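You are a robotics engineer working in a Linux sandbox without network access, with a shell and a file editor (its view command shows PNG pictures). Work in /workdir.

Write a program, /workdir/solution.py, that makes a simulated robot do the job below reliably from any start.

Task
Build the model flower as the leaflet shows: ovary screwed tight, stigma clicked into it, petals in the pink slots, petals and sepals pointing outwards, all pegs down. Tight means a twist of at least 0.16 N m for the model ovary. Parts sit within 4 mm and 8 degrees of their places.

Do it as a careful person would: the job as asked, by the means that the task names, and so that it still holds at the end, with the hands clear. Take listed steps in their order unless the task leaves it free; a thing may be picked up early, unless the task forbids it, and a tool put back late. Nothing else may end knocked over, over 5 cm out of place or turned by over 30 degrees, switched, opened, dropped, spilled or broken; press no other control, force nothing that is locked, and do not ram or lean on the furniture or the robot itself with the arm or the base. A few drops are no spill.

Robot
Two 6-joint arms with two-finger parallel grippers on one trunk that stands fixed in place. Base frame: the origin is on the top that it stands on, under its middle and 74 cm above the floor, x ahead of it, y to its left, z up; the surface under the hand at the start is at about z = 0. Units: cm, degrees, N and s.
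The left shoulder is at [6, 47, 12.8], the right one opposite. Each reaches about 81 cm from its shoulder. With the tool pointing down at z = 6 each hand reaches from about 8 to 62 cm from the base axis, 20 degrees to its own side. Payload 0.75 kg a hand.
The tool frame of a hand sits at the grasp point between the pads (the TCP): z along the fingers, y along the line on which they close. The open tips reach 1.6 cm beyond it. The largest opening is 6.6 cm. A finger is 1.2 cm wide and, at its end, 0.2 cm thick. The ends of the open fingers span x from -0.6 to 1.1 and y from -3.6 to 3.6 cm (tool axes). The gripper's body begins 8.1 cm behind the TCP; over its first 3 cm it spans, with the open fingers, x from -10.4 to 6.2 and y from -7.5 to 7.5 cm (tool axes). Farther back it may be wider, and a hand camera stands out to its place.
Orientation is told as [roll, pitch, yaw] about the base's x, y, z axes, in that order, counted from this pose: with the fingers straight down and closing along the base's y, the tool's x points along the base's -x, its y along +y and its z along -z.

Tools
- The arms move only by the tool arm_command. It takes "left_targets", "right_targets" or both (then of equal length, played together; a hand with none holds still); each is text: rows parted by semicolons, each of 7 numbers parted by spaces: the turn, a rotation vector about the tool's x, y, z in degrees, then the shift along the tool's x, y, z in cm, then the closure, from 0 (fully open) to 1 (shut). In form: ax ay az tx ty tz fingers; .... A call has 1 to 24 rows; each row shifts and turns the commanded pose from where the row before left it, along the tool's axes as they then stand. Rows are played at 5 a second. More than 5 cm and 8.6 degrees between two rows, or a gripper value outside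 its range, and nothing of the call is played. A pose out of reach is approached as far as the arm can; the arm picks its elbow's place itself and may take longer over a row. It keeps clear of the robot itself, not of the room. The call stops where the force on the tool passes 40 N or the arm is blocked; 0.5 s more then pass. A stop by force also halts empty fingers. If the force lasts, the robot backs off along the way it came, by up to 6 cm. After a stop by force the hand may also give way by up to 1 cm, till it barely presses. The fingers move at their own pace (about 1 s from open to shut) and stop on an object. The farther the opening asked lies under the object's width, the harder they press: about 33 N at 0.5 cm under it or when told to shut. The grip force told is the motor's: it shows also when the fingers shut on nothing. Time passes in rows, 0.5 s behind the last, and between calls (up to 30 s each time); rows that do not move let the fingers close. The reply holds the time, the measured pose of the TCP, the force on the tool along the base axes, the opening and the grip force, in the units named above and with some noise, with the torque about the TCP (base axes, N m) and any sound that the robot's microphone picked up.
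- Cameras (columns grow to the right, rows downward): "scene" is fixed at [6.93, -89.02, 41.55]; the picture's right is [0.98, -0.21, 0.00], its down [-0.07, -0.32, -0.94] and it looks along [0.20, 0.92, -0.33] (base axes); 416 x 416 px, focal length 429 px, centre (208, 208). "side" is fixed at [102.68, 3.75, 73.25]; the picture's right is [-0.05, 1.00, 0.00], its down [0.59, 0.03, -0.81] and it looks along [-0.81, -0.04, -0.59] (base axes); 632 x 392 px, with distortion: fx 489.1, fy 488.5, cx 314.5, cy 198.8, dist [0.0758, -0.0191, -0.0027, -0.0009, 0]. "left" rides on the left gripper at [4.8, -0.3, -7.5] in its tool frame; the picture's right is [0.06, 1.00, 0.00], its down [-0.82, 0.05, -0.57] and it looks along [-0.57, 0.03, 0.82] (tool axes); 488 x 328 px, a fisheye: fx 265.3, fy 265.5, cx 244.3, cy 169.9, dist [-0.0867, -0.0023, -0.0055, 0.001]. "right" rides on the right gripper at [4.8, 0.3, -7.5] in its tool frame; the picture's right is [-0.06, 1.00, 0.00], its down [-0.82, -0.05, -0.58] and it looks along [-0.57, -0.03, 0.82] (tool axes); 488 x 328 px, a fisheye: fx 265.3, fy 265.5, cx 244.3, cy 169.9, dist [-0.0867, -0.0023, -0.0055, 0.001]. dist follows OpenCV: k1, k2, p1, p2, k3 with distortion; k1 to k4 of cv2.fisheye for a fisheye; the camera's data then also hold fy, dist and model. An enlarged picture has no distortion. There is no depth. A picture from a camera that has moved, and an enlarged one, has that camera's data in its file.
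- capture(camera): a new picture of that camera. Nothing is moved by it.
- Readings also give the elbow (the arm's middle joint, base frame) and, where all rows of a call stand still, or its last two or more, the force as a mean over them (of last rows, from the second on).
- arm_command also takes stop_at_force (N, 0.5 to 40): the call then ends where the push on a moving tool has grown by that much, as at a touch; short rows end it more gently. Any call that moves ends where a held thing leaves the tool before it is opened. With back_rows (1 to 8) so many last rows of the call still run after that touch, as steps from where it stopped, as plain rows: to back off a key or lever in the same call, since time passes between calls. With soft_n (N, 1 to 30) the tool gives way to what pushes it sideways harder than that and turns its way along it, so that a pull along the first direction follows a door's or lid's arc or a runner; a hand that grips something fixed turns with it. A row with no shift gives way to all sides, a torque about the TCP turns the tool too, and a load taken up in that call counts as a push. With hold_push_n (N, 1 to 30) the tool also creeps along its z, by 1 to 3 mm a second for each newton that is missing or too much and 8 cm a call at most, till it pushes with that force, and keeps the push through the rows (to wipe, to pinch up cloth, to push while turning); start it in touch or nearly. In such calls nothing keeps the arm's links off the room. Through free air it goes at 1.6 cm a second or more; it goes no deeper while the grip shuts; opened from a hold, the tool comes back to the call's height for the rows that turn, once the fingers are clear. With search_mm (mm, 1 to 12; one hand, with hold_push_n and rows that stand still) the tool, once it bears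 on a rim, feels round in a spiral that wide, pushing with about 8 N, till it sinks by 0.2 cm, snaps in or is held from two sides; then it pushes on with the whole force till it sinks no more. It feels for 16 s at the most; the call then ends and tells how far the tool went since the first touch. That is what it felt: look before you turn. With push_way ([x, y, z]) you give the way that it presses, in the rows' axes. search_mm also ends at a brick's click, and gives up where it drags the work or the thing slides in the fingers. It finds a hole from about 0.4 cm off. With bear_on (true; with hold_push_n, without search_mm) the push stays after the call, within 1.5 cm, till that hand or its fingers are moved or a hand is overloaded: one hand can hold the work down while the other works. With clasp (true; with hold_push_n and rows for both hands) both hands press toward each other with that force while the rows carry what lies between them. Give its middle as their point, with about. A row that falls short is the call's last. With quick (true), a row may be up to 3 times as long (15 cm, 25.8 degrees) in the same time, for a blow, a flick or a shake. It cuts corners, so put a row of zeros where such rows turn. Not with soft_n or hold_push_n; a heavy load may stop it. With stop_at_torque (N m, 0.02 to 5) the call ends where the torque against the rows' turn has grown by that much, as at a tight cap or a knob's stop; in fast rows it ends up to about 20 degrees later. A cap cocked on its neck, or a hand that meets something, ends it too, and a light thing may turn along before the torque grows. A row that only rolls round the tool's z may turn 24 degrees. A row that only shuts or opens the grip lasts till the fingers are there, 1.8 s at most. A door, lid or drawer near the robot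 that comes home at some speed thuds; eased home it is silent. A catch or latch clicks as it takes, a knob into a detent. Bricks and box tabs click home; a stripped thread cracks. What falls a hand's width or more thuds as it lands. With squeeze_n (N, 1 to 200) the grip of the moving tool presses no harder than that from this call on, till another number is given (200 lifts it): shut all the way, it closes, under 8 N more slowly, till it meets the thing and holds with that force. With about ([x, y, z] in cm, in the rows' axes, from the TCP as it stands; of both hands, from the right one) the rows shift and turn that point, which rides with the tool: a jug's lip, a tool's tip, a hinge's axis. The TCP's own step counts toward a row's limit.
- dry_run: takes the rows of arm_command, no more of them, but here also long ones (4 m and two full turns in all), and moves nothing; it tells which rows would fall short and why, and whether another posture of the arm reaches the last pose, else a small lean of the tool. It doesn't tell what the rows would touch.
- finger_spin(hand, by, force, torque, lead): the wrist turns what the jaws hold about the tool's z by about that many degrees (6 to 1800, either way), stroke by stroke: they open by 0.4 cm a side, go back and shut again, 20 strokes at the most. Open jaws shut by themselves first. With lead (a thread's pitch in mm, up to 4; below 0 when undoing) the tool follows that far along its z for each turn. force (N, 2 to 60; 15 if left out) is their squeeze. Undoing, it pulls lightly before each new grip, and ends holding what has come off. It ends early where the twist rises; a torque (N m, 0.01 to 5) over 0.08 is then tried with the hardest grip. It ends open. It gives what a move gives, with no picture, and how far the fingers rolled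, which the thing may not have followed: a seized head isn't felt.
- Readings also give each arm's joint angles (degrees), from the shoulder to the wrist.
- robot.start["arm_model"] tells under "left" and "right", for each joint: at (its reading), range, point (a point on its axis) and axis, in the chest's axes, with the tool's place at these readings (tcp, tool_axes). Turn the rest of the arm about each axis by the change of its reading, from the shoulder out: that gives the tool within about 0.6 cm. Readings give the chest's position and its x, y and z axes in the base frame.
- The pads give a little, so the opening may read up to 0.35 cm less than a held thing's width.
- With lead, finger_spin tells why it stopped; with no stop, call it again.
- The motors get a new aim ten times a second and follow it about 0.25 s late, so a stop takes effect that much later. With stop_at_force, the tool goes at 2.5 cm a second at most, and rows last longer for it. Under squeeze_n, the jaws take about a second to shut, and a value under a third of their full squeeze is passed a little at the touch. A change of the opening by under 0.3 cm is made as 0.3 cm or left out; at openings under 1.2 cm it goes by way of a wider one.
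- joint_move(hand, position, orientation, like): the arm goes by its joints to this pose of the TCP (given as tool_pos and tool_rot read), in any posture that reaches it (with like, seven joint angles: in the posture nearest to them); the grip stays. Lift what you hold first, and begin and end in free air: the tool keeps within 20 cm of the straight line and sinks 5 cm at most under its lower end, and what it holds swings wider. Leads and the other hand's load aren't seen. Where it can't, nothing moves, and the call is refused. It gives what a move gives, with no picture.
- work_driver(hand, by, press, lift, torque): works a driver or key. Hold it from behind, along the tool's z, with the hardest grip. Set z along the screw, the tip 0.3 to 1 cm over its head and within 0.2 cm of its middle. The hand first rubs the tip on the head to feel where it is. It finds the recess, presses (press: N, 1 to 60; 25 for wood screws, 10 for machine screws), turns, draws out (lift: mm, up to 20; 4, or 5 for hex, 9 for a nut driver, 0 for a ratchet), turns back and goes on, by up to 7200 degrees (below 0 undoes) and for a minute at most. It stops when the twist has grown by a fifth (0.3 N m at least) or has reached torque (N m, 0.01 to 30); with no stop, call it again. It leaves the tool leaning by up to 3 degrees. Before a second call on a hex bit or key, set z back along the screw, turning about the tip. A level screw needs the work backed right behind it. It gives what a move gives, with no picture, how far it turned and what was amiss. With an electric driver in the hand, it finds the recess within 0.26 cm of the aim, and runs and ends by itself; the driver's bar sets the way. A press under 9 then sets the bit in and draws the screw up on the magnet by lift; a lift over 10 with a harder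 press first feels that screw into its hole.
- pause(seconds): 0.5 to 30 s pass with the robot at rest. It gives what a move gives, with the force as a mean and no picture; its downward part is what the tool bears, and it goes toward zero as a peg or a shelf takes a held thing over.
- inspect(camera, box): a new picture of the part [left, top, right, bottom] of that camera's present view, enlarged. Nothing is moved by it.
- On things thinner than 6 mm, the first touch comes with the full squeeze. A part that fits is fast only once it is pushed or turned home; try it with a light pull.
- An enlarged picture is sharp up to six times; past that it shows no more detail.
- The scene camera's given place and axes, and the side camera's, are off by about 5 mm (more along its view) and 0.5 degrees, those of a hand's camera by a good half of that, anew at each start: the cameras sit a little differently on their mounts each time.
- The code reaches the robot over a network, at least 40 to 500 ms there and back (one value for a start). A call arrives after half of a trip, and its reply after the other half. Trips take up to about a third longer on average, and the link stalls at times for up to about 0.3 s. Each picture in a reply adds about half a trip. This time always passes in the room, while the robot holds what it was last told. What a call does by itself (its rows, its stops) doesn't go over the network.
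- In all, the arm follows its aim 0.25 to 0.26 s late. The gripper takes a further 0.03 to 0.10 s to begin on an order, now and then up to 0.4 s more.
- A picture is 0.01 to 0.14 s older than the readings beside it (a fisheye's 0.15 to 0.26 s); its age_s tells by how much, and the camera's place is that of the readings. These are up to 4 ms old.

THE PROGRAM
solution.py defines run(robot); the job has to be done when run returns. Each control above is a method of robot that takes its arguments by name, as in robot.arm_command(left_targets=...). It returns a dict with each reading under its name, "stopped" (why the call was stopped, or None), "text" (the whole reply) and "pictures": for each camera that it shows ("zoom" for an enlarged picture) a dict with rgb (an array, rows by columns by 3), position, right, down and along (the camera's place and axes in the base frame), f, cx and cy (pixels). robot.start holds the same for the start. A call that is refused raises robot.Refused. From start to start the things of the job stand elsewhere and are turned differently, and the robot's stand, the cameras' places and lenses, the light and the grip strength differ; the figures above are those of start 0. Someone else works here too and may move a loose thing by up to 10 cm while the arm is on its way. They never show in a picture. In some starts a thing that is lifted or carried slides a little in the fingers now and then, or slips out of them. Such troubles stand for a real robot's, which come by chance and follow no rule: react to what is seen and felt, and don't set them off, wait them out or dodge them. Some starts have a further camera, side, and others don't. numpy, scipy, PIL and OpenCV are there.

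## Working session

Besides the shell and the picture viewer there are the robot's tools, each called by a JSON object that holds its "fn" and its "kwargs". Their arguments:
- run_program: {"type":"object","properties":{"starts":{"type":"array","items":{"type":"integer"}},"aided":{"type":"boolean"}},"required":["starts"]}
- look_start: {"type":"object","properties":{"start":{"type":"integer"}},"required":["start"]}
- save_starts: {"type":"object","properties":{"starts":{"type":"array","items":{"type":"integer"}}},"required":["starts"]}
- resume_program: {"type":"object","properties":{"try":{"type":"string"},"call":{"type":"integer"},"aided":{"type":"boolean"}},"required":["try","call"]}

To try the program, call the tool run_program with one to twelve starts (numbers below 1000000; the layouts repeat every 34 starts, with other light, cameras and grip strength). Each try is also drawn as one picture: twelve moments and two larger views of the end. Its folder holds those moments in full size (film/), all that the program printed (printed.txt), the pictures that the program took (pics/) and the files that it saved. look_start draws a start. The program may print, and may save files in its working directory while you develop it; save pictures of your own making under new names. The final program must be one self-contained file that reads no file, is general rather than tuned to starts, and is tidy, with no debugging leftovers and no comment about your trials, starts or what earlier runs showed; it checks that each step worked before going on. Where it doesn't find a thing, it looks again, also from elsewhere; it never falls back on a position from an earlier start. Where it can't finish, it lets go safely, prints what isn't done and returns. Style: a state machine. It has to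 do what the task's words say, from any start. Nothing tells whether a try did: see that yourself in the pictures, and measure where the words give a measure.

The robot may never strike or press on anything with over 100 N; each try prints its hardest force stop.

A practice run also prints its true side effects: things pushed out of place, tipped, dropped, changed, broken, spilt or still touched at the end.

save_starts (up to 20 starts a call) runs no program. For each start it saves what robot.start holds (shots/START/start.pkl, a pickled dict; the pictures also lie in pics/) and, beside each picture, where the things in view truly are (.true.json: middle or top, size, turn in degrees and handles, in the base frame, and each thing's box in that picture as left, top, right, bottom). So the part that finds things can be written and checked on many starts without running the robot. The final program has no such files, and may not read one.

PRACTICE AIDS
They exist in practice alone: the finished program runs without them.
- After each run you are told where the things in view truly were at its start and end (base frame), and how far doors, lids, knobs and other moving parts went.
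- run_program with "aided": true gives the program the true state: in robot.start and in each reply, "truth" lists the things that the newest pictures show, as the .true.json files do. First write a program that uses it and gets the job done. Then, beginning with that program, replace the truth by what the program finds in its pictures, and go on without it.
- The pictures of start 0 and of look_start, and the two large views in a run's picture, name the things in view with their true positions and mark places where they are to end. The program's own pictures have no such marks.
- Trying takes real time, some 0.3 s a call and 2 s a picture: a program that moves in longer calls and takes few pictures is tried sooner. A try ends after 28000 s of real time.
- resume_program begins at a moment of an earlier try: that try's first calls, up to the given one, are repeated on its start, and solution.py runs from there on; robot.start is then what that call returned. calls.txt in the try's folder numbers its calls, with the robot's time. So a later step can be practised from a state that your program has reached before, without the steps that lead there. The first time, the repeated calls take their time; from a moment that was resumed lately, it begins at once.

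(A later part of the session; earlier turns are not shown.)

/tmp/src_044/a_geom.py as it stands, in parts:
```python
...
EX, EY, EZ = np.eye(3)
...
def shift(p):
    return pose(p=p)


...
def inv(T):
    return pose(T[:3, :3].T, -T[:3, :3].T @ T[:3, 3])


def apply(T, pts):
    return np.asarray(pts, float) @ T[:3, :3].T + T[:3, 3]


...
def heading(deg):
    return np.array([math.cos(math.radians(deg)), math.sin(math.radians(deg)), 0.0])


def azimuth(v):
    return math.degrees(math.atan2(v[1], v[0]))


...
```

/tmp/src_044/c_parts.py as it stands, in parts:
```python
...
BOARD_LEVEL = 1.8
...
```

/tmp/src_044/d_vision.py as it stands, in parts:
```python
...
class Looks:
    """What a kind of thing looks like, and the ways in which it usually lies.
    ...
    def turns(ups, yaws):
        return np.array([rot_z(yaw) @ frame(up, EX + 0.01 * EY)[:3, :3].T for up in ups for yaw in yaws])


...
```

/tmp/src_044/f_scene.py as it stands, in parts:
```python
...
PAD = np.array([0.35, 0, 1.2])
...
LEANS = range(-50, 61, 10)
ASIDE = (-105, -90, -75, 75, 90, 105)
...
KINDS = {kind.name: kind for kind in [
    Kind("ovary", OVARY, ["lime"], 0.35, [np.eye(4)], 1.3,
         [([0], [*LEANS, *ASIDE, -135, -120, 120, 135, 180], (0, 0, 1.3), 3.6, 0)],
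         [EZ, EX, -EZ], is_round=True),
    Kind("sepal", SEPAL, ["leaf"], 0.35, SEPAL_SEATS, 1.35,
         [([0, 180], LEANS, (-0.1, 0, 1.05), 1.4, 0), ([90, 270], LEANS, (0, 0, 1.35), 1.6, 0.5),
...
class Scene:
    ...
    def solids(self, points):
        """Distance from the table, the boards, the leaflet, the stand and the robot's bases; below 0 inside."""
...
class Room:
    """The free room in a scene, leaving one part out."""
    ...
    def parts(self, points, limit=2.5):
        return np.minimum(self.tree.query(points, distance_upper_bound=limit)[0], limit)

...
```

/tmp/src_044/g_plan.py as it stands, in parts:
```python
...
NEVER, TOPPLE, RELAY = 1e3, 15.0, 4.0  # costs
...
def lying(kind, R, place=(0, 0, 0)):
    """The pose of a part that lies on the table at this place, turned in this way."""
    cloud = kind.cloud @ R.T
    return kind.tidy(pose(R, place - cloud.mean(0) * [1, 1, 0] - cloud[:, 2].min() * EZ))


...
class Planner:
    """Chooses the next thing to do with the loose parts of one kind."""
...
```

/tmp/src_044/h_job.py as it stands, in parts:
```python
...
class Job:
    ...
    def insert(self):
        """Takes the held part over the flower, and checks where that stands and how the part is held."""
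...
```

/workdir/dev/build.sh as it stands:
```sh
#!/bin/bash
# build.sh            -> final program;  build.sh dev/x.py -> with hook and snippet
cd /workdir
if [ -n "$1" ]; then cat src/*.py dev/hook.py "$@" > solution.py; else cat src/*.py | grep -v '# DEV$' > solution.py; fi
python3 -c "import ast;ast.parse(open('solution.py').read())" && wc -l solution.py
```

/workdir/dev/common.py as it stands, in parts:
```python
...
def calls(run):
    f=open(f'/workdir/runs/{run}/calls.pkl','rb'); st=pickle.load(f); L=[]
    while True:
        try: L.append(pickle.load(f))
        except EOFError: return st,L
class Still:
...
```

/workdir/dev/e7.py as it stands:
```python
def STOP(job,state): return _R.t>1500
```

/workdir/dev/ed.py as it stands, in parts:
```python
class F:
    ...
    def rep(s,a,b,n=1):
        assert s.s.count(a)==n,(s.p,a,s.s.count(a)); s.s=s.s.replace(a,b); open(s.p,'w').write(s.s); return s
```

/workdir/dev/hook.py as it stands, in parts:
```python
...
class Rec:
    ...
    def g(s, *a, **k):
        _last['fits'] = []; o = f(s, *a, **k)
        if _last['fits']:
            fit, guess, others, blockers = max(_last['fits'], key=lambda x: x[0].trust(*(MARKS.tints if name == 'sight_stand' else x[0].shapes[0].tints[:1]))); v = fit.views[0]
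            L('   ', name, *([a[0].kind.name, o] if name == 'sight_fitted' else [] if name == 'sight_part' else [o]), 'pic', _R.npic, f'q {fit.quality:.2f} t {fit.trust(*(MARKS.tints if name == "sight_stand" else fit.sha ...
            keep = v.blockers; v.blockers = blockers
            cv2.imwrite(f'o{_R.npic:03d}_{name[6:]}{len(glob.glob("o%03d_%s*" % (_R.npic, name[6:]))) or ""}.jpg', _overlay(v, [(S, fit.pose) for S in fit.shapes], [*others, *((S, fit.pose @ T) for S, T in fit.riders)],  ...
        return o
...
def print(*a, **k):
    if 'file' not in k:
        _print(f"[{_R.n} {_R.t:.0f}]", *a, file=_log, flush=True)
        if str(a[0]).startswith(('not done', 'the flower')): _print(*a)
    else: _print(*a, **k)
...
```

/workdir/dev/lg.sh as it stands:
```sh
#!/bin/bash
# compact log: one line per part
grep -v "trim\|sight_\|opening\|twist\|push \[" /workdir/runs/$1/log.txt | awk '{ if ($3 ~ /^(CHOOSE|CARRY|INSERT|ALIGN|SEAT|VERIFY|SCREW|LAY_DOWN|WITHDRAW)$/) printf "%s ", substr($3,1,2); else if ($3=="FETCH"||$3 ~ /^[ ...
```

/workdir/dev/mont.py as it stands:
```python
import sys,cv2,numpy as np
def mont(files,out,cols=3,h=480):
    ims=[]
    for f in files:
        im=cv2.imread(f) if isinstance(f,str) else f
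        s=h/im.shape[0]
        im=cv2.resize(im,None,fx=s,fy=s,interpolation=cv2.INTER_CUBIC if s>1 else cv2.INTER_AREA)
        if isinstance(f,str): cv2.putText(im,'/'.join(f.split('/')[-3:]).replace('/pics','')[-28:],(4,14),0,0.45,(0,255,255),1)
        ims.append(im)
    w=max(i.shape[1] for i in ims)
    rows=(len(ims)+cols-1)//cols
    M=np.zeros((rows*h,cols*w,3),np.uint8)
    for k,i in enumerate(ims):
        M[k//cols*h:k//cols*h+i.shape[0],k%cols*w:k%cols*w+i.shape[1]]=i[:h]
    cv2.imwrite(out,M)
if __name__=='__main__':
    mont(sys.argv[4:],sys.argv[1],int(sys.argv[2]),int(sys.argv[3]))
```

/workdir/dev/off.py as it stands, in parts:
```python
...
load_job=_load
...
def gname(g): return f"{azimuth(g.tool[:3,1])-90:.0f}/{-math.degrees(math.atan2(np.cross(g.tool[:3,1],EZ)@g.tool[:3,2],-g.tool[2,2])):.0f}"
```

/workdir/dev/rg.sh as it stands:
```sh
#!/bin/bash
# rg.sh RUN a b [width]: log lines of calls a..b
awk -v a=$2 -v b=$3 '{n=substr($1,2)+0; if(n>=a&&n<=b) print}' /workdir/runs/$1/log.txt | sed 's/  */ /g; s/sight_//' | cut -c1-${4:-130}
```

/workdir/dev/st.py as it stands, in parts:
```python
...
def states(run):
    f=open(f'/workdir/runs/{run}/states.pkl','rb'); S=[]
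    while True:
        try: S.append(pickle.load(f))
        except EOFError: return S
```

```bash
cd /workdir && ls runs/045_start3581/pics | grep png | sed -n '80,140p' | tr '\n' ' '; R=runs/045_start3581/pics; python3 dev/mont.py /tmp/m.jpg 3 328 $R/399_zoom.png $R/406_right.png $R/408_right.png $R/410_right.png $R/412_right.png $R/414_right.png; dev/build.sh dev/e7.py
```

```text
337_zoom.png 344_zoom.png 346_zoom.png 353_zoom.png 355_zoom.png 358_zoom.png 368_zoom.png 370_zoom.png 377_zoom.png 379_zoom.png 382_zoom.png 389_zoom.png 392_zoom.png 399_zoom.png 406_right.png 408_right.png 410_right.png 412_right.png 414_right.png 417_right.png 419_right.png 421_right.png 423_right.png 425_right.png 427_right.png 429_right.png 431_right.png 433_right.png 435_right.png 438_right.png 440_right.png 442_right.png 444_right.png 446_right.png 448_right.png 450_right.png 452_right.png 454_right.png 456_right.png 461_left.png 463_left.png 465_left.png 467_left.png 469_left.png 471_zoom.png 473_zoom.png 475_zoom.png 477_zoom.png 479_zoom.png 483_zoom.png 490_zoom.png 492_zoom.png 495_zoom.png 502_zoom.png 504_zoom.png 511_zoom.png 513_zoom.png 516_zoom.png 523_zoom.png 526_zoom.png 533_zoom.png 2304 solution.py
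```

View /tmp/m.jpg

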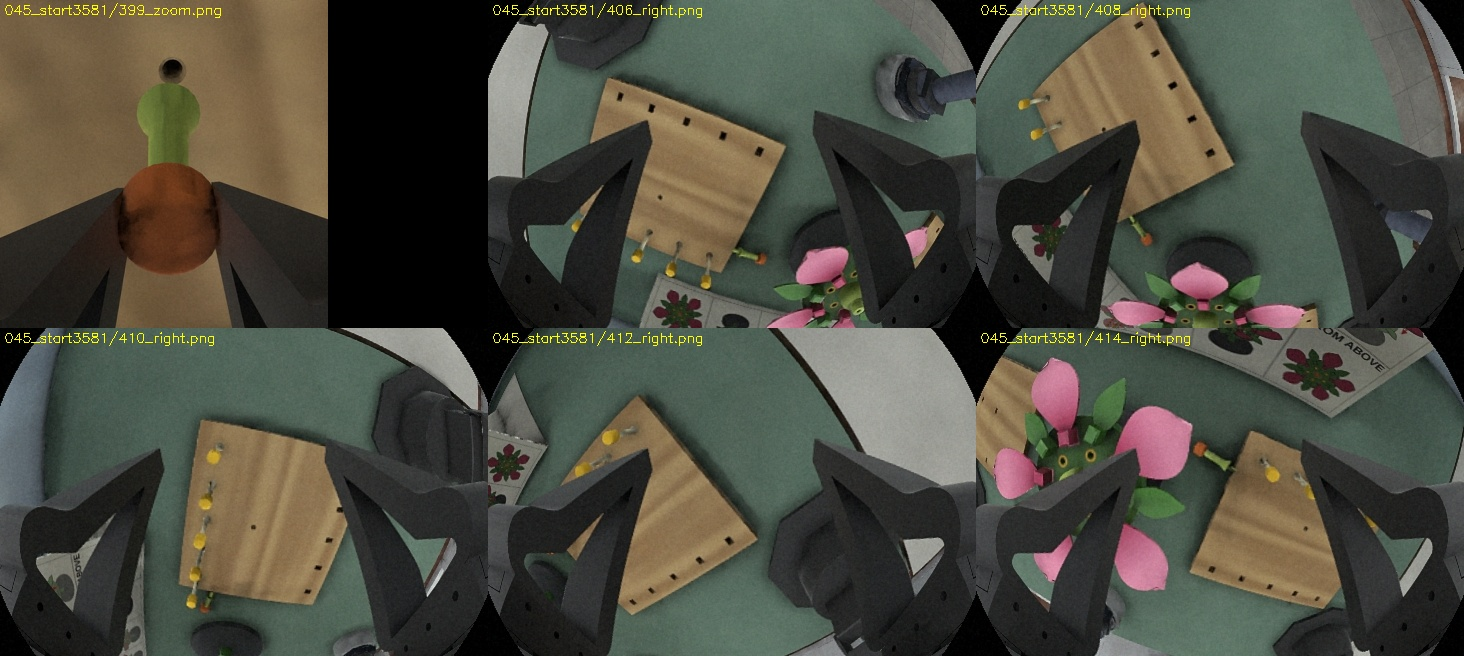

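```bash
cd /workdir && cat src/f_scene.py
```

```text
# ---------------------------------------------------------------- kinds of parts and ways to hold them

PAD = np.array([0.35, 0, 1.2])
SLACK, RELEASE = 0.55, 0.35  # room between each finger and a part on the way to it, and on letting go
GRAZE = 0.25  # the tips may come this much nearer to what lies under them than to other things


class Grasp:
    """The tool's pose in a part's axes, and the width of the part between the fingers."""

    def __init__(self, tool, width, cost=0.0):
        self.tool, self.width, self.cost = tool, width, cost
        self.wide = min(6.6, width + 3.2)

    def fits(self, cloud):
        """Whether the fingers can shut without meeting another piece of the part."""
        x, y, z = apply(inv(self.tool), cloud).T
        x0, x1, inner, outer = (np.interp(z, FINGER[:, 0], column) for column in FINGER.T[1:])
        beside = np.abs(y) - self.width / 2
        return not ((z < TIP[2] + 0.1) & (x > x0 - 0.1) & (x < x1 + 0.1)
                    & (beside > inner + 0.08) & (beside < outer + SLACK + 0.1)).any()


class Kind:
    """One kind of part.

    holds: rows of azimuths, leans toward the camera's side, point of contact, width and cost of its grasps.
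    rests: directions of the part that point up when it lies still, the handiest first.
    depth: how far it sinks into its seat. squeeze: the hardest grip that it gets, in N.
    Round parts are the same at any turn about their axis.
    """

    def __init__(self, name, shape, tints, grain, seats, depth, holds, rests, squeeze=200, is_round=False):
        self.name, self.shape, self.seats, self.depth, self.is_round = name, shape, seats, depth, is_round
        self.rests, self.squeeze = unit(rests), squeeze
        self.looks = Looks([shape], tints, [EZ, *rests], range(0, 360, 15), grain)
        if is_round:
            self.looks.usual = np.array([*{tuple(R[:, 2].round(3)): R for R in self.looks.usual}.values()])
        self.cloud, self.coarse = shape.cloud(0.25), shape.cloud(0.9)
        self.foot = shape.vertices[:, 2].min() * EZ
        self.spins = [turn([0, 0, angle]) for angle in (range(0, 360, 15) if is_round else [0])]
        grasps = [Grasp(pose(rot_z(around) @ rot_y(-lean) @ FINGERS_DOWN, contact) @ shift(-PAD), width,
                        cost + min(1, (lean / 70) ** 2))
                  for arounds, leans, contact, width, cost in holds for around in arounds for lean in leans]
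        self.grasps = [grasp for grasp in grasps if grasp.fits(self.cloud)]

    def tidy(self, T):
        """Turns a round part about its axis so that its x axis points up, or ahead if it stands."""
        return frame(T[:3, 2], EZ if abs(T[2, 2]) < 0.9 else EX, T[:3, 3]) if self.is_round else T

    def apart(self, A, B):
        """Distance and angle between two poses of a part."""
        distance = np.linalg.norm(apply(A, self.shape.centre) - apply(B, self.shape.centre))
        return np.array([distance, angle_between(A[:3, 2], B[:3, 2]) if self.is_round else gap(A, B)[1]])

    def sits(self, T, seat):
        """Whether a part at this pose is in that seat. Ovary and stigma stand higher until they are made fast."""
        distance, angle = self.apart(T, seat)
        return distance < (0.72 if self.name in ("ovary", "stigma") else 0.42) and angle < 7.5


LEANS = range(-50, 61, 10)
ASIDE = (-105, -90, -75, 75, 90, 105)
UNDER = range(120, 241, 20)
KINDS = {kind.name: kind for kind in [
    Kind("ovary", OVARY, ["lime"], 0.35, [np.eye(4)], 1.3,
         [([0], [*LEANS, *ASIDE, -135, -120, 120, 135, 180], (0, 0, 1.3), 3.6, 0)],
         [EZ, EX, -EZ], is_round=True),
    Kind("sepal", SEPAL, ["leaf"], 0.35, SEPAL_SEATS, 1.35,
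         [([0, 180], LEANS, (-0.1, 0, 1.05), 1.4, 0), ([90, 270], LEANS, (0, 0, 1.35), 1.6, 0.5),
          ([0, 180], [*ASIDE, *UNDER], (-0.1, 0, 0.6), 1.4, 0), ([90, 270], [*ASIDE, *UNDER], (0, 0, -0.85), 1.0, 0),
          ([90, 270], ASIDE, (0, 0, 1.6), 1.6, 1)],
         [(-0.336, 0, 0.942), (0.247, 0.969, 0), (0.247, -0.969, 0), EX, (-0.207, 0, -0.978),
          (0.169, 0.932, 0.32), (0.169, -0.932, 0.32)]),
    Kind("petal", PETAL, ["pink"], 0.55, PETAL_SEATS, 1.35,
         [([0, 180], LEANS, (-0.2, 0, 1.05), 1.4, 0),
          ([0, 180], [*ASIDE, *UNDER], (-0.2, 0, 0.6), 1.4, 0), ([90, 270], [*ASIDE, *UNDER], (0, 0, -0.85), 1.0, 0)],
         [(-0.509, 0, 0.861), (0.426, 0.905, 0), (0.426, -0.905, 0), (0.231, 0, -0.973),
          (-0.488, 0.318, 0.813), (-0.488, -0.318, 0.813), (-0.3, 0, 0.95)], squeeze=16),
    Kind("stigma", STIGMA, ["orange", "lime"], 0.3, [shift([0, 0, 4.3])], 1.15,
         [([0], [*LEANS, *ASIDE], (0, 0, 4.35), 1.82, 0), ([0], ASIDE, (0, 0, 2.0), 0.86, 3)],
         [(0.999, 0, -0.04)], is_round=True),
    Kind("stamen", STAMEN, ["yellow", "cream"], 0.3, STAMEN_SEATS, 1.35,
         [([0], [*LEANS, *ASIDE], (0, 0, 6.65), 1.3, 0), *(([0], ASIDE, (0, 0, z), 0.6, 3) for z in (1.9, 4.0))],
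         [(0.999, 0, -0.03)], is_round=True)]}
BOARD_LOOKS = Looks([BOARD], ["wood"], [EZ], range(-24, 25, 3), 0.8, level=True)


class Part:
    """A part and its pose: in the room while it is loose, in the disc's axes once it is fitted."""

    def __init__(self, kind, T):
        self.kind, self.pose, self.failures, self.moves = kind, T, [], 0

    def bad_luck(self, hold):
        """Cost of trying a hold that is like those that have failed on this part."""
        angles = [gap(failed.grasp.tool, hold.grasp.tool)[1] for failed in self.failures if failed.arm is hold.arm]
        return 0.3 * len(self.failures) + 3 * sum(math.exp(-(angle / 15) ** 2) for angle in angles)

    @property
    def centre(self):
        return apply(self.pose, self.kind.shape.centre)


# ---------------------------------------------------------------- the scene and the room for the hand

class HandCloud:
    """Points on the hand; pads is the room that each of them wants round it."""

    def __init__(self, near, far, body):
        parts = []
        for side in (1, -1):
            finger = Shape([([[(x1, side * yi, z), (x0, side * yi, z), (x0, side * yo, z), (x1, side * yo, z)]
                              for z, x0, x1, yi, yo in FINGER], "dark")])
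            fine, coarse = finger.cloud(near), finger.cloud(far)
            parts.append((np.vstack([fine[fine[:, 2] > -1], coarse[coarse[:, 2] <= -1]]), side, 0))
        for x0, x1, y, z0, z1 in HAND_BOXES:
            parts.append((Shape([(box_rings(x0, x1, -y, y, z0, z1), "dark")]).cloud(body), 0, 0.25 * body))
        self.points = np.vstack([points for points, _, _ in parts])
        self.sides = np.concatenate([np.full(len(points), side) for points, side, _ in parts])
        self.pads = np.concatenate([pad + 0.035 * (TIP[2] - points[:, 2]) for points, _, pad in parts])

    def at(self, opening):
        return self.points + np.outer(self.sides * opening / 2, EY)


FINE_HAND, COARSE_HAND = HandCloud(0.35, 0.8, 2.4), HandCloud(1.0, 2.0, 3.6)


class Scene:
    """What is known of the things on the table."""

    def __init__(self, arms):
        self.arms, self.stand, self.leaflet = arms, None, None
        self.boards, self.loose, self.fitted = [], [], []

    def free_seats(self, kind):
        taken = [part.pose[:3, 3] for part in self.fitted if part.kind is kind]
        return [seat for seat in kind.seats if all(np.linalg.norm(seat[:3, 3] - p) > 1 for p in taken)]

    def missing(self, kind):
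        return len(kind.seats) - sum(part.kind is kind for part in self.loose + self.fitted)

    def fitted_one(self, name):
        return next((part for part in self.fitted if part.kind.name == name), None)

    def adopt(self, kind, T):
        """Notes a part that was found at this pose, as fitted if that is one of the free seats."""
        seat = next((seat for seat in self.free_seats(kind) if kind.sits(T, self.stand @ seat)), None)
        if seat is None:
            self.loose.append(Part(kind, self.settled(kind, T)))
        else:
            self.fitted.append(Part(kind, seat))

    def flower(self, without=None):
        """The fitted parts as posed shapes in the disc's axes."""
        return [(part.kind.shape, part.pose) for part in self.fitted if part is not without]

    def things(self, without=None):
        """The posed shapes that may hide something."""
        return [*((shape, self.stand) for shape in (DISC, MARKS, FOOT)), *((BOARD, T) for T in self.boards),
                *((shape, self.stand @ T) for shape, T in self.flower(without)),
                *((part.kind.shape, part.pose) for part in self.loose if part is not without)]

    def top(self):
        """The height of the flower as it is now."""
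        return DISC_LEVEL + max([1.3, *(apply(T, shape.vertices)[:, 2].max() for shape, T in self.flower())])

    def solids(self, points):
        """Distance from the table, the boards, the leaflet, the stand and the robot's bases; below 0 inside."""
        found = points[:, 2]
        boxes = [(T, (11.5, 13, BOARD_LEVEL)) for T in (T @ shift(-BOARD_LEVEL * EZ) for T in self.boards)]
        if self.leaflet is not None:
            boxes.append((self.leaflet @ LEAFLET_TILT @ shift([0.5, 0, 15]), (0.7, 21.3, 15.5)))
        for T, half in boxes:
            beyond = np.abs(apply(inv(T), points)) - half
            found = np.minimum(found, np.linalg.norm(np.maximum(beyond, 0), axis=1) + np.minimum(beyond.max(1), 0))
        mast = -0.25 * points[:, 2], 0  # it leans backward
        drums = [((0, 0), 5.6, -9, 9.0), (mast, 2.6, -9, 99)]
        for arm in self.arms:
            drums += [(arm.chain.shoulder[:2], 10.7, -9, 9.0), (arm.chain.shoulder[:2], 6.5, -9, 32)]
        if self.stand is not None:
            drums += [(self.stand[:2, 3], 7.1, DISC_LEVEL - 2, DISC_LEVEL), (self.stand[:2, 3], 7.5, -9, 2.2),
                      (self.stand[:2, 3], 1.2, -9, DISC_LEVEL)]
        for (x, y), radius, low, high in drums:
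            aside = np.hypot(points[:, 0] - x, points[:, 1] - y) - radius
            above = np.abs(points[:, 2] - (low + high) / 2) - (high - low) / 2
            distance = np.hypot(np.maximum(aside, 0), np.maximum(above, 0)) + np.minimum(np.maximum(aside, above), 0)
            found = np.minimum(found, distance)
        return found

    def search(self, kind, views, without=None):
        """A search for parts that distrusts poses in which they would reach into something solid."""
        def oddness(T):
            return 0 if T[2, 2] > 0.97 else 0.3 * max(0, -self.solids(apply(T, kind.coarse)).min() - 0.5)

        return Search(kind.looks, views, self.things(without), oddness)

    def settled(self, kind, T):
        """A measured pose, moved up or down onto what the part rests on."""
        for board in self.boards:
            x, y, z = apply(inv(board), T[:3, 3])
            if abs(x) < 10.8 and abs(y) < 12.3 and abs(z) < 0.7 and T[2, 2] > 0.97:
                return kind.tidy(shift(-z * EZ) @ T)
        rises = np.arange(0, 0.71, 0.05)
        sunk = [max(0, -self.solids(apply(T, kind.cloud) + rise * EZ).min()) + 0.6 * rise for rise in rises]
        return kind.tidy(shift(rises[np.argmin(sunk)] * EZ) @ T)


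class Room:
    """The free room in a scene, leaving one part out."""

    def __init__(self, scene, without=None):
        self.scene = scene
        clouds = [apply(part.pose, part.kind.cloud) for part in scene.loose if part is not without]
        clouds += [apply(scene.stand @ part.pose, part.kind.cloud) for part in scene.fitted if part is not without]
        self.tree = cKDTree(np.vstack([[(0, 0, -9)], *clouds]), balanced_tree=False)

    def parts(self, points, limit=2.5):
        return np.minimum(self.tree.query(points, distance_upper_bound=limit)[0], limit)

    def around(self, points, limit=2.5):
        return np.minimum(self.parts(points, limit), self.scene.solids(points))

    def for_hand(self, *stages):
        """The least room round the hand at some stages, each a pose of the tool and an opening."""
        points = np.vstack([apply(tool, FINE_HAND.at(opening)) for tool, opening in stages])
        room = np.minimum(self.parts(points), self.scene.solids(points + GRAZE * EZ))
        return (room.reshape(len(stages), -1) - FINE_HAND.pads).min()

    def along(self, arm, path, load):
        """How much more room there is along a path of joint angles than is wanted; less is wanted at its ends."""
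        steps = np.vstack([np.linspace(a, b, int(np.abs(b - a)[:3].max() / 2 + np.abs(b - a).max() / 12) + 2)
                           for a, b in zip(path, path[1:])])
        body = np.vstack([COARSE_HAND.at(arm.opening), load])
        points = np.array([apply(arm.chain.forward(q), body) for q in steps])
        from_ends = np.minimum(*(np.linalg.norm(points - points[k], axis=2) for k in (0, -1)))
        room = self.around(points.reshape(-1, 3), 3.5).reshape(from_ends.shape)
        other = next(other for other in self.scene.arms if other is not arm)
        _, wrist, tool = other.chain.links(other.joints)
        for point, radius in ((wrist, 5), (apply(tool, [-2, 0, -10]), 9), (tool[:3, 3], 4)):
            room = np.minimum(room, np.linalg.norm(points - point, axis=2) - radius)
        wanted = np.minimum(3.0, 0.8 * np.minimum(room[0], room[-1]) + 0.2 * from_ends)
        return (room - wanted).min()

    def route(self, arm, goal, load=np.zeros((0, 3))):
        """Joint angles that lead to the goal, over the things in the way; if need be the hand rises on a slant."""
        options = []
        asides = [0 * EX, *(distance * heading(angle) for distance in (5, 10) for angle in range(0, 360, 45))]
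        for aside, level in itertools.product(asides, (0, 12, 17, 22, 26, 30, 35)):
            ends = [raised(arm, q, load, level, aside) for q in (arm.joints, goal)]
            path = [q for q in ends if q is not None] + [goal]
            options.append((self.along(arm, [arm.joints, *path], load), path))
            if options[-1][0] >= 0:
                break
        return max(options, key=lambda option: option[0])[1]


def raised(arm, q, load, level, aside):
    """Joint angles that lift the hand and its load to this level and shift them aside, or None if they are above it."""
    T = arm.chain.forward(q)
    rise = level - apply(T, np.vstack([COARSE_HAND.points, load]))[:, 2].min()
    return within_reach(arm, shift(rise * EZ + aside) @ T) if rise > 1 else None


def within_reach(arm, T):
    """Joint angles for this pose, with the hand leaning out as far as it takes to get there."""
    outward = unit((T[:3, 3] - arm.chain.shoulder) * [1, 1, 0])
    for lean in (0, 6, 12, 20, 30, 45):
        q = arm.solve(pose(rot(lean * np.cross(outward, EZ)) @ T[:3, :3], T[:3, 3]))
        if q is not None:
            return q
    return None
```

{"fn": "run_program", "kwargs": {"starts": [3581]}}

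```text
start 3581: the program ran to its end; ended at 842 s after 536 calls; force stops 0; side effects: none; picture: runs/046_start3581/film.png
truly, at the start (base frame, cm): flower model stand middle [29.1, 2.2, 6.3], turned 9.0 degrees; model petal middle [24.5, 42.5, 2.8], turned -99.0 degrees; model sepal middle [21.1, -16.5, 2.0], turned -90.0 degrees; model stamen middle [36.5, -16.5, 4.8], turned -90.0 degrees; model petal middle [23.1, 34.1, 2.8], turned -99.0 degrees; model sepal middle [21.1, -21.5, 2.0], turned -90.0 degrees; model stamen middle [36.5, -21.5, 4.8], turned -90.0 degrees; model petal middle [21.7, 25.6, 2.8], turned -99.0 degrees; model sepal middle [8.2, -26.1, 0.9], turned -154.0 degrees; model stamen middle [36.5, -26.5, 4.8], turned -90.0 degrees; model petal middle [35.3, 40.8, 2.8], turned -99.0 degrees; model sepal middle [21.1, -31.5, 2.0], turned -90.0 degrees; model stamen middle [36.5, -31.5, 4.8], turned -90.0 degrees; model petal middle [33.9, 32.3, 2.8], turned -99.0 degrees; model sepal middle [21.1, -36.5, 2.0], turned -90.0 degrees; model stamen middle [36.5, -36.5, 4.8], turned -90.0 degrees
truly, at the end (base frame, cm): flower model stand middle [29.1, 2.2, 6.3], turned 9.0 degrees; model petal middle [27.6, 11.0, 12.2], turned 9.0 degrees; model sepal middle [32.8, 9.6, 11.4], turned -27.0 degrees; model stamen middle [29.6, -1.1, 14.2], turned 175.0 degrees; model petal middle [37.0, 6.3, 12.2], turned -63.0 degrees; model sepal middle [37.3, 0.9, 11.4], turned -99.0 degrees; model stamen middle [30.6, 5.1, 14.2], turned 63.0 degrees; model petal middle [25.1, -5.8, 12.2], turned 153.0 degrees; model sepal middle [23.2, 8.0, 11.4], turned 45.0 degrees; model stamen middle [26.1, 0.6, 14.2], turned 104.0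 degrees; model petal middle [35.4, -4.1, 12.2], turned -135.0 degrees; model sepal middle [21.7, -1.6, 11.4], turned 117.0 degrees; model stamen middle [32.3, 1.7, 14.2], turned 140.0 degrees; model petal middle [20.2, 3.5, 12.2], turned 81.0 degrees; model sepal middle [30.4, -6.0, 11.4], turned -171.0 degrees; model stamen middle [26.7, 4.5, 14.2], turned 46.0 degrees
the flower is built
t 842.0 calls 536 pics 127
```

```bash
cd /workdir && dev/lg.sh 046_start3581 | grep -A4 'FETCH stigma' | cut -c1-200; dev/rg.sh 046_start3581 349 372 | cut -c1-160; cat dev/st.py
```

```text
[373 585] FETCH stigma [ 30.3 -26.7   3.7] [ 0. -0.  1.] right 0/10 0.19  CA IN AL SE {  stigma seated 0.33} VE CH 
[394 618] PRESS {  push 0.5 [-0.03 0.07 7.31] 1.01} {  push -1.0 [-0.06 0.13 7.32] 1.01} {  push 4.1 [-0.06 0.13 7.3 ] 1.01} {  push 0.5 [-0.07 0.15 7.31] 1.01} {  push 11.4 [-0.05 0.11 7.28] 1.0} {  
[408 639] SOUND heard: snap {  push 15.1 [-0.08 0.12 7.12] 0.95} CH 
[411 644] FETCH stamen [ 36.8 -16.7   4.8] [0. 0. 1.] right 0/0 0.04  CA IN AL SE {  stamen seated 0.05} VE CH 
[434 678] FETCH stamen [ 36.8 -21.7   4.8] [0. 0. 1.] right 0/20 2.45  CA IN AL SE {  stamen seated 0.02} VE CH 
[350 551] petal seated 0.07
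[352 554] VERIFY
[353 554] stand True pic 85 q 0.90 t 0.90 seen 0.52 n1 [ 0.04 -0.01 -0.02 -0.06 0.12 -0.03]
[353 554] fitted petal True pic 85 q 0.78 t 0.78 seen 0.51 n1 [-0.02 -0.03 0.11 -0.5 1.91 0.28]
[353 554] CHOOSE
[353 554] FETCH petal [34.5 32.1 2.8] [-0. -0. 1.] left 0/0 0.0 
[355 557] part pic 86 q 1.00 t 1.00 seen 0.97 n1 [-0.1 0.08 -0.03 1.06 0.66 0.34]
[357 561] trim 0 True [ 0.04 -0.07 0.1 -0.09 0.07 0.21] -> [ 0.04 -0.07 0.1 -0.09 0.07 0.21]
[358 563] trim 0 True [ 0.06 -0.09 0. -0.17 -0.27 0.05] -> [ 0.06 -0.09 0. -0.17 -0.27 0.05]
[360 567] opening 1.03
[360 567] CARRY
[361 567] held True pic 87 q 0.91 t 0.91 seen 0.37 n1 [ 0.03 0. 0.01 0.27 -0.9 0.1 ]
[361 567] INSERT
[363 572] held True pic 88 q 0.97 t 0.97 seen 0.36 n1 [-0. 0. -0.04 0.06 0.36 -0.02]
[363 572] stand True pic 88 q 0.93 t 0.93 seen 0.46 n1 [-0.08 -0.01 0.03 0.16 -0.01 -0.03]
[363 572] ALIGN
[366 575] held True pic 89 q 0.94 t 0.94 seen 0.37 n1 [ 0.01 -0.01 -0.02 -0.01 0.2 0.07]
[366 575] stand True pic 89 q 0.93 t 0.93 seen 0.27 n1 [ 0.03 0.01 0.02 0.17 -0. 0.03]
[367 577] trim 1 True [ 0.07 0.17 -0.58 0.8 0.46 0.25] -> [-0.05 0.05 -0.09 -0.08 0.48 -0.12]
[367 577] SEAT
[370 582] petal seated 0.09
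[372 585] VERIFY
from common import *
def states(run):
    f=open(f'/workdir/runs/{run}/states.pkl','rb'); S=[]
    while True:
        try: S.append(pickle.load(f))
        except EOFError: return S
```

```bash
cd /workdir && cat dev/common.py | head -30; cat dev/t54.py | head -40; cat > dev/t90.py <<'EOF'
"""t90.py KIND N : pick coverage for a dropped part round the flower"""
import sys; sys.path.insert(0,'/workdir/dev')
from off import *
import glob,os,time
name=sys.argv[1]; N=int(sys.argv[2]); kind=KINDS[name]; rng=np.random.default_rng(1)
runs=sorted(os.path.basename(r) for r in glob.glob('/workdir/runs/044_*'))
res=[]; t0=time.time()
for run in runs:
    S=states(run); st=calls(run)[0]
    jobs=[]
    for n,d in S:
        if n=='fetch':
            j=load_job(Still(st),d)
            if j.plan.part.kind.name==name: jobs.append(j)
    for k in range(N):
        j=jobs[rng.integers(len(jobs))]; sc=j.scene; own=j.plan.part
        room=Room(sc,own)
        while True:
            r=rng.uniform(8,24); a=rng.uniform(0,360); p=sc.stand[:3,3]*[1,1,0]+r*heading(a)
            R=Looks.turns([kind.rests[rng.integers(min(5,len(kind.rests)))]],[rng.uniform(0,360)])[0]
            T=lying(kind,R,p)
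            if p[0]>sc.stand[0,3]+8: continue
            for b in sc.boards:
                x,y,_=apply(inv(b),p)
                if abs(x)<11.5 and abs(y)<13: T=shift(BOARD_LEVEL*EZ)@T
            pts=apply(T,kind.cloud)
            if sc.solids(pts+0.3*EZ).min()>0.05 and room.parts(pts).min()>0.2: break
        keep=own.pose; own.pose=T; own.failures=[]
        picks=Planner(sc,kind).picks(own); own.pose=keep
        res.append((r,len(picks),picks[0].cost if picks else NEVER))
        if not picks and len(sys.argv)>3: print(run,'r %.1f az %.0f'%(r,a),'axis-rel %.0f'%((azimuth(T[:3,2])-a+180)%360-180),T[:3,3].round(1))
res=np.array(res)
for lo,hi in((8,10),(10,12),(12,14),(14,16),(16,20),(20,24)):
    m=(res[:,0]>=lo)&(res[:,0]<hi); print(lo,hi,m.sum(),'pickable %.2f'%(res[m,1]>0).mean(),'easy %.2f'%(res[m,2]<12).mean())
print('all %.3f'%(res[:,1]>0).mean(),'time',round(time.time()-t0))
EOF
(python3 dev/t90.py stigma 25 > /tmp/a1.txt 2>&1 &) ; python3 dev/t90.py stamen 25; sleep 5; cat /tmp/a1.txt
```

```text
import sys,os,pickle,glob,json,time
sys.path.insert(0,'/workdir/dev')
from mont import mont
for _f in sorted(glob.glob('/workdir/src/*.py')): exec(compile(open(_f).read(),_f,'exec'))
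np.set_printoptions(precision=3,suppress=True,linewidth=170)
DOWN=np.diag([-1.,1,-1])
def campose(p): 
    U,_,V=np.linalg.svd(np.column_stack([p['right'],p['down'],p['along']])); return pose(U@V,p['position'])
def toolcam(st,h):
    m=st['arm_model'][h]; U,_,V=np.linalg.svd(np.array(m['tool_axes']).T)
    return inv(pose(U@V,np.array(m['tcp'])+st['chest position']))@campose(st['pictures'][h])
def save(name,rgb): cv2.imwrite('/workdir/view/'+name+'.png',np.ascontiguousarray(rgb[...,::-1]))
def calls(run):
    f=open(f'/workdir/runs/{run}/calls.pkl','rb'); st=pickle.load(f); L=[]
    while True:
        try: L.append(pickle.load(f))
        except EOFError: return st,L
class Still:
    def __init__(s,st): s.start=st
def shots(run):
    """yield (arm, call name, picture) with the arm at its state"""
    st,L=calls(run); A={h:Arm(Still(st),h) for h in HANDS}
    for n,kw,o in L:
        if n in('capture','inspect'):
            p=list(o['pictures'].values())[0]; yield A[kw['camera']],n,(p if n=='inspect' else straightened(p)),st
        elif isinstance(o,dict) and 'left_tool_pos' in o:
            for a in A.values(): a.note(o)
def overlay(v,things,others=(),text='',crop=None):
    im=np.clip(v.image,0,255).astype(np.uint8)[...,::-1].copy(); hid=v.triangles([*others,*v.blockers]); P=[]
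    for S,T in things:
"""pick coverage: parts moved by up to 10 cm or dropped on the way"""
from t19 import *
def one(seed):
    rng=np.random.default_rng(seed); k=sorted(SC)[seed%len(SC)]; sc=make(k); names=list(KINDS); name=rng.choice(names,p=[.12,.26,.26,.1,.26]); K=KINDS[name]
    for n in names[:names.index(name)]:
        for p,seat in zip([p for p in sc.loose if p.kind.name==n],KINDS[n].seats): sc.loose.remove(p); sc.fitted.append(Part(KINDS[n],seat))
    own=[p for p in sc.loose if p.kind is K]; part=own[rng.integers(len(own))]; sc.loose.remove(part); dropped=rng.random()<.6
    for p,i in zip([p for p in own if p is not part],rng.permutation(len(K.seats))): sc.loose.remove(p); sc.fitted.append(Part(K,K.seats[i]))
    room=Room(sc)
    for _ in range(300):
        c=part.centre*[1,1,0]
        if dropped: c=c+(sc.stand[:3,3]*[1,1,0]-c)*rng.random()+rng.normal(0,3,3)*[1,1,0]
        else: c=c+rng.uniform(3,10)*heading(rng.uniform(0,360))
        up=K.rests[rng.integers(min(4,len(K.rests)))] if dropped else K.rests[0 if name!='ovary' else 1]
        T=lying(K,Looks.turns([up],[rng.uniform(0,360)])[0],c)
        for z in (0,BOARD_LEVEL,2.2):
            P=apply(shift(z*EZ)@T,K.cloud)
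            if room.around(P).min()>-.05 and (z==0 or sc.solids(P.mean(0,keepdims=True)*[1,1,0]+(z-.3)*EZ)[0]<0): break
        else: continue
        break
    else: return None
    part.pose=shift(z*EZ)@T; sc.loose.append(part); line=[]; c0=part.centre.round(0); u0=part.pose[2,:3].round(1); P0=part.pose
    for it in range(5):
        pl=Planner(sc,K).choose()
        if pl is None: line.append('NONE'); break
        line.append(round(pl.cost))
        if pl.spot is None: break
        part.pose=pl.spot; tilts=[angle_between(pl.spot[2,:3],u) for u in K.rests]
        if min(tilts)>3 and not K.is_round:
            line.append(f't{tilts[0]:.0f}'); i=0 if tilts[0]<55 else int(np.argmin(tilts)); part.pose=lying(K,Looks.turns([K.rests[i]],[azimuth(pl.spot[:3,0])])[0],part.centre*[1,1,0])
    else: line.append('LOOP')
    return seed,k,name,'drop' if dropped else 'move',c0,u0,round(np.linalg.norm((c0-sc.stand[:3,3])[:2])),line,sc,P0
if __name__=='__main__':
    a,b=int(sys.argv[1]),int(sys.argv[2]); R=[r for r in Pool(2).imap(one,range(a,b)) if r]
    bad=[r for r in R if r[7][-1] in('NONE','LOOP')]
    print(len(R),collections.Counter((r[3],r[2]) for r in R)); print('bad',len(bad))
    for r in bad: 
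        if r[6]>7: print(*r[:8])
    print([(r[0],str(r[2])[:3],*r[7]) for r in R if r[7][-1] not in('NONE','LOOP') and 't' in str(r[7])])
8 10 15 pickable 0.20 easy 0.07
10 12 31 pickable 0.35 easy 0.03
12 14 52 pickable 0.83 easy 0.31
14 16 43 pickable 0.91 easy 0.74
16 20 75 pickable 1.00 easy 0.95
20 24 84 pickable 1.00 easy 1.00
all 0.850 time 221
8 10 16 pickable 0.12 easy 0.00
10 12 45 pickable 0.44 easy 0.22
12 14 40 pickable 0.65 easy 0.50
14 16 36 pickable 0.81 easy 0.75
16 20 73 pickable 0.95 easy 0.92
20 24 90 pickable 1.00 easy 1.00
all 0.787 time 149
```

```bash
cd /workdir && python3 - <<'EOF'
import sys; sys.path.insert(0,'/workdir/dev')
from ed import F
f=F('src/f_scene.py')
f.rep('''ASIDE = (-105, -90, -75, 75, 90, 105)
''','''ASIDE = (-105, -90, -75, 75, 90, 105)
AROUND = (*ASIDE, -150, -135, -120, 120, 135, 150)
''')
f.rep('''[([0], [*LEANS, *ASIDE], (0, 0, 4.35), 1.82, 0), ([0], ASIDE, (0, 0, 2.0), 0.86, 3)],''',
'''[([0], [*LEANS, *AROUND], (0, 0, 4.35), 1.82, 0), ([0], [*AROUND, -65, 65], (0, 0, 2.0), 0.86, 3),
          ([0], [*AROUND, -65, 65], (0, 0, -0.7), 0.51, 5)],''')
f.rep('''[([0], [*LEANS, *ASIDE], (0, 0, 6.65), 1.3, 0), *(([0], ASIDE, (0, 0, z), 0.6, 3) for z in (1.9, 4.0))],''',
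'''[([0], [*LEANS, *AROUND], (0, 0, 6.65), 1.3, 0), *(([0], [*AROUND, -65, 65], (0, 0, z), 0.6, 3) for z in (1.9, 4.0)),
          ([0], [*AROUND, -65, 65], (0, 0, -0.8), 0.5, 5)],''')
EOF
cat dev/ed.py; python3 - <<'EOF'
import sys; sys.path.insert(0,'/workdir/dev')
from off import *
for n in('stigma','stamen'):
    print(n,[(gname(g),round(apply(g.tool,PAD)[2],1)) for g in KINDS[n].grasps])
EOF
(python3 dev/t90.py stigma 25 > /tmp/a1.txt 2>&1 &) ; timeout 560 python3 dev/t90.py stamen 25; cat /tmp/a1.txt
```

```text
class F:
    def __init__(s,p): s.p='/workdir/'+p; s.s=open(s.p).read()
    def rep(s,a,b,n=1):
        assert s.s.count(a)==n,(s.p,a,s.s.count(a)); s.s=s.s.replace(a,b); open(s.p,'w').write(s.s); return s
stigma [('0/50', np.float64(4.4)), ('0/40', np.float64(4.4)), ('0/30', np.float64(4.4)), ('0/20', np.float64(4.4)), ('0/10', np.float64(4.4)), ('0/-0', np.float64(4.4)), ('0/-10', np.float64(4.4)), ('0/-20', np.float64(4.4)), ('0/-30', np.float64(4.4)), ('0/-40', np.float64(4.4)), ('0/-50', np.float64(4.4)), ('0/-60', np.float64(4.4)), ('0/105', np.float64(4.4)), ('0/90', np.float64(4.4)), ('0/75', np.float64(4.4)), ('0/-75', np.float64(4.4)), ('0/-90', np.float64(4.4)), ('0/-105', np.float64(4.4)), ('0/150', np.float64(4.4)), ('0/135', np.float64(4.4)), ('0/120', np.float64(4.4)), ('0/-120', np.float64(4.4)), ('0/-135', np.float64(4.4)), ('0/-150', np.float64(4.4)), ('0/105', np.float64(2.0)), ('0/90', np.float64(2.0)), ('0/75', np.float64(2.0)), ('0/-75', np.float64(2.0)), ('0/-90', np.float64(2.0)), ('0/-105', np.float64(2.0)), ('0/120', np.float64(2.0)), ('0/-120', np.float64(2.0)), ('0/-135', np.float64(2.0)), ('0/65', np.float64(2.0)), ('0/-65', np.float64(2.0)), ('0/105', np.float64(-0.7)), ('0/-150', np.float64(-0.7))]
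stamen [('0/50', np.float64(6.6)), ('0/40', np.float64(6.6)), ('0/30', np.float64(6.6)), ('0/20', np.float64(6.6)), ('0/10', np.float64(6.6)), ('0/-0', np.float64(6.6)), ('0/-10', np.float64(6.6)), ('0/-20', np.float64(6.6)), ('0/-30', np.float64(6.6)), ('0/-40', np.float64(6.6)), ('0/-50', np.float64(6.6)), ('0/-60', np.float64(6.6)), ('0/105', np.float64(6.6)), ('0/90', np.float64(6.6)), ('0/75', np.float64(6.6)), ('0/-75', np.float64(6.6)), ('0/-90', np.float64(6.6)), ('0/-105', np.float64(6.6)), ('0/150', np.float64(6.6)), ('0/135', np.float64(6.6)), ('0/120', np.float64(6.6)), ('0/-120', np.float64(6.6)), ('0/-135', np.float64(6.6)), ('0/-150', np.float64(6.6)), ('0/105', np.float64(1.9)), ('0/90', np.float64(1.9)), ('0/75', np.float64(1.9)), ('0/-75', np.float64(1.9)), ('0/-90', np.float64(1.9)), ('0/-105', np.float64(1.9)), ('0/150', np.float64(1.9)), ('0/135', np.float64(1.9)), ('0/120', np.float64(1.9)), ('0/-120', np.float64(1.9)), ('0/-135', np.float64(1.9)), ('0/-150', np.float64(1.9)), ('0/65', np.float64(1.9)), ('0/-65', np.float64(1.9)), ('0/105', np.float64(4.0)), ('0/90', np.float64(4.0)), ('0/75', np.float64(4.0)), ('0/-75', np.float64(4.0)), ('0/-90', np.float64(4.0)), ('0/-105', np.float64(4.0)), ('0/150', np.float64(4.0)), ('0/135', np.float64(4.0)), ('0/120', np.float64(4.0)), ('0/-120', np.float64(4.0)), ('0/-135', np.float64(4.0)), ('0/-150', np.float64(4.0)), ('0/65', np.float64(4.0)), ('0/-65', np.float64(4.0)), ('0/105', np.float64(-0.8)), ('0/90', np.float64(-0.8)), ('0/75', np.float64(-0.8)), ('0/-90', np.float64(-0.8)), ('0/-105', np.float64(-0.8)), ('0/150', np.float64(-0.8)), ('0/135', np.float64(-0.8)), ('0/120', np.float64(-0.8)), ('0/-120', np.float64(-0.8)), ('0/-135', np.float64(-0.8)), ('0/-150', np.float64(-0.8))]
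8 10 15 pickable 0.27 easy 0.07
10 12 31 pickable 0.71 easy 0.39
12 14 52 pickable 0.90 easy 0.62
14 16 43 pickable 1.00 easy 0.93
16 20 75 pickable 1.00 easy 1.00
20 24 84 pickable 1.00 easy 1.00
all 0.917 time 394
8 10 16 pickable 0.12 easy 0.00
10 12 45 pickable 0.51 easy 0.27
12 14 40 pickable 0.90 easy 0.65
14 16 36 pickable 0.86 easy 0.83
16 20 73 pickable 0.96 easy 0.95
20 24 90 pickable 1.00 easy 1.00
all 0.840 time 209
```

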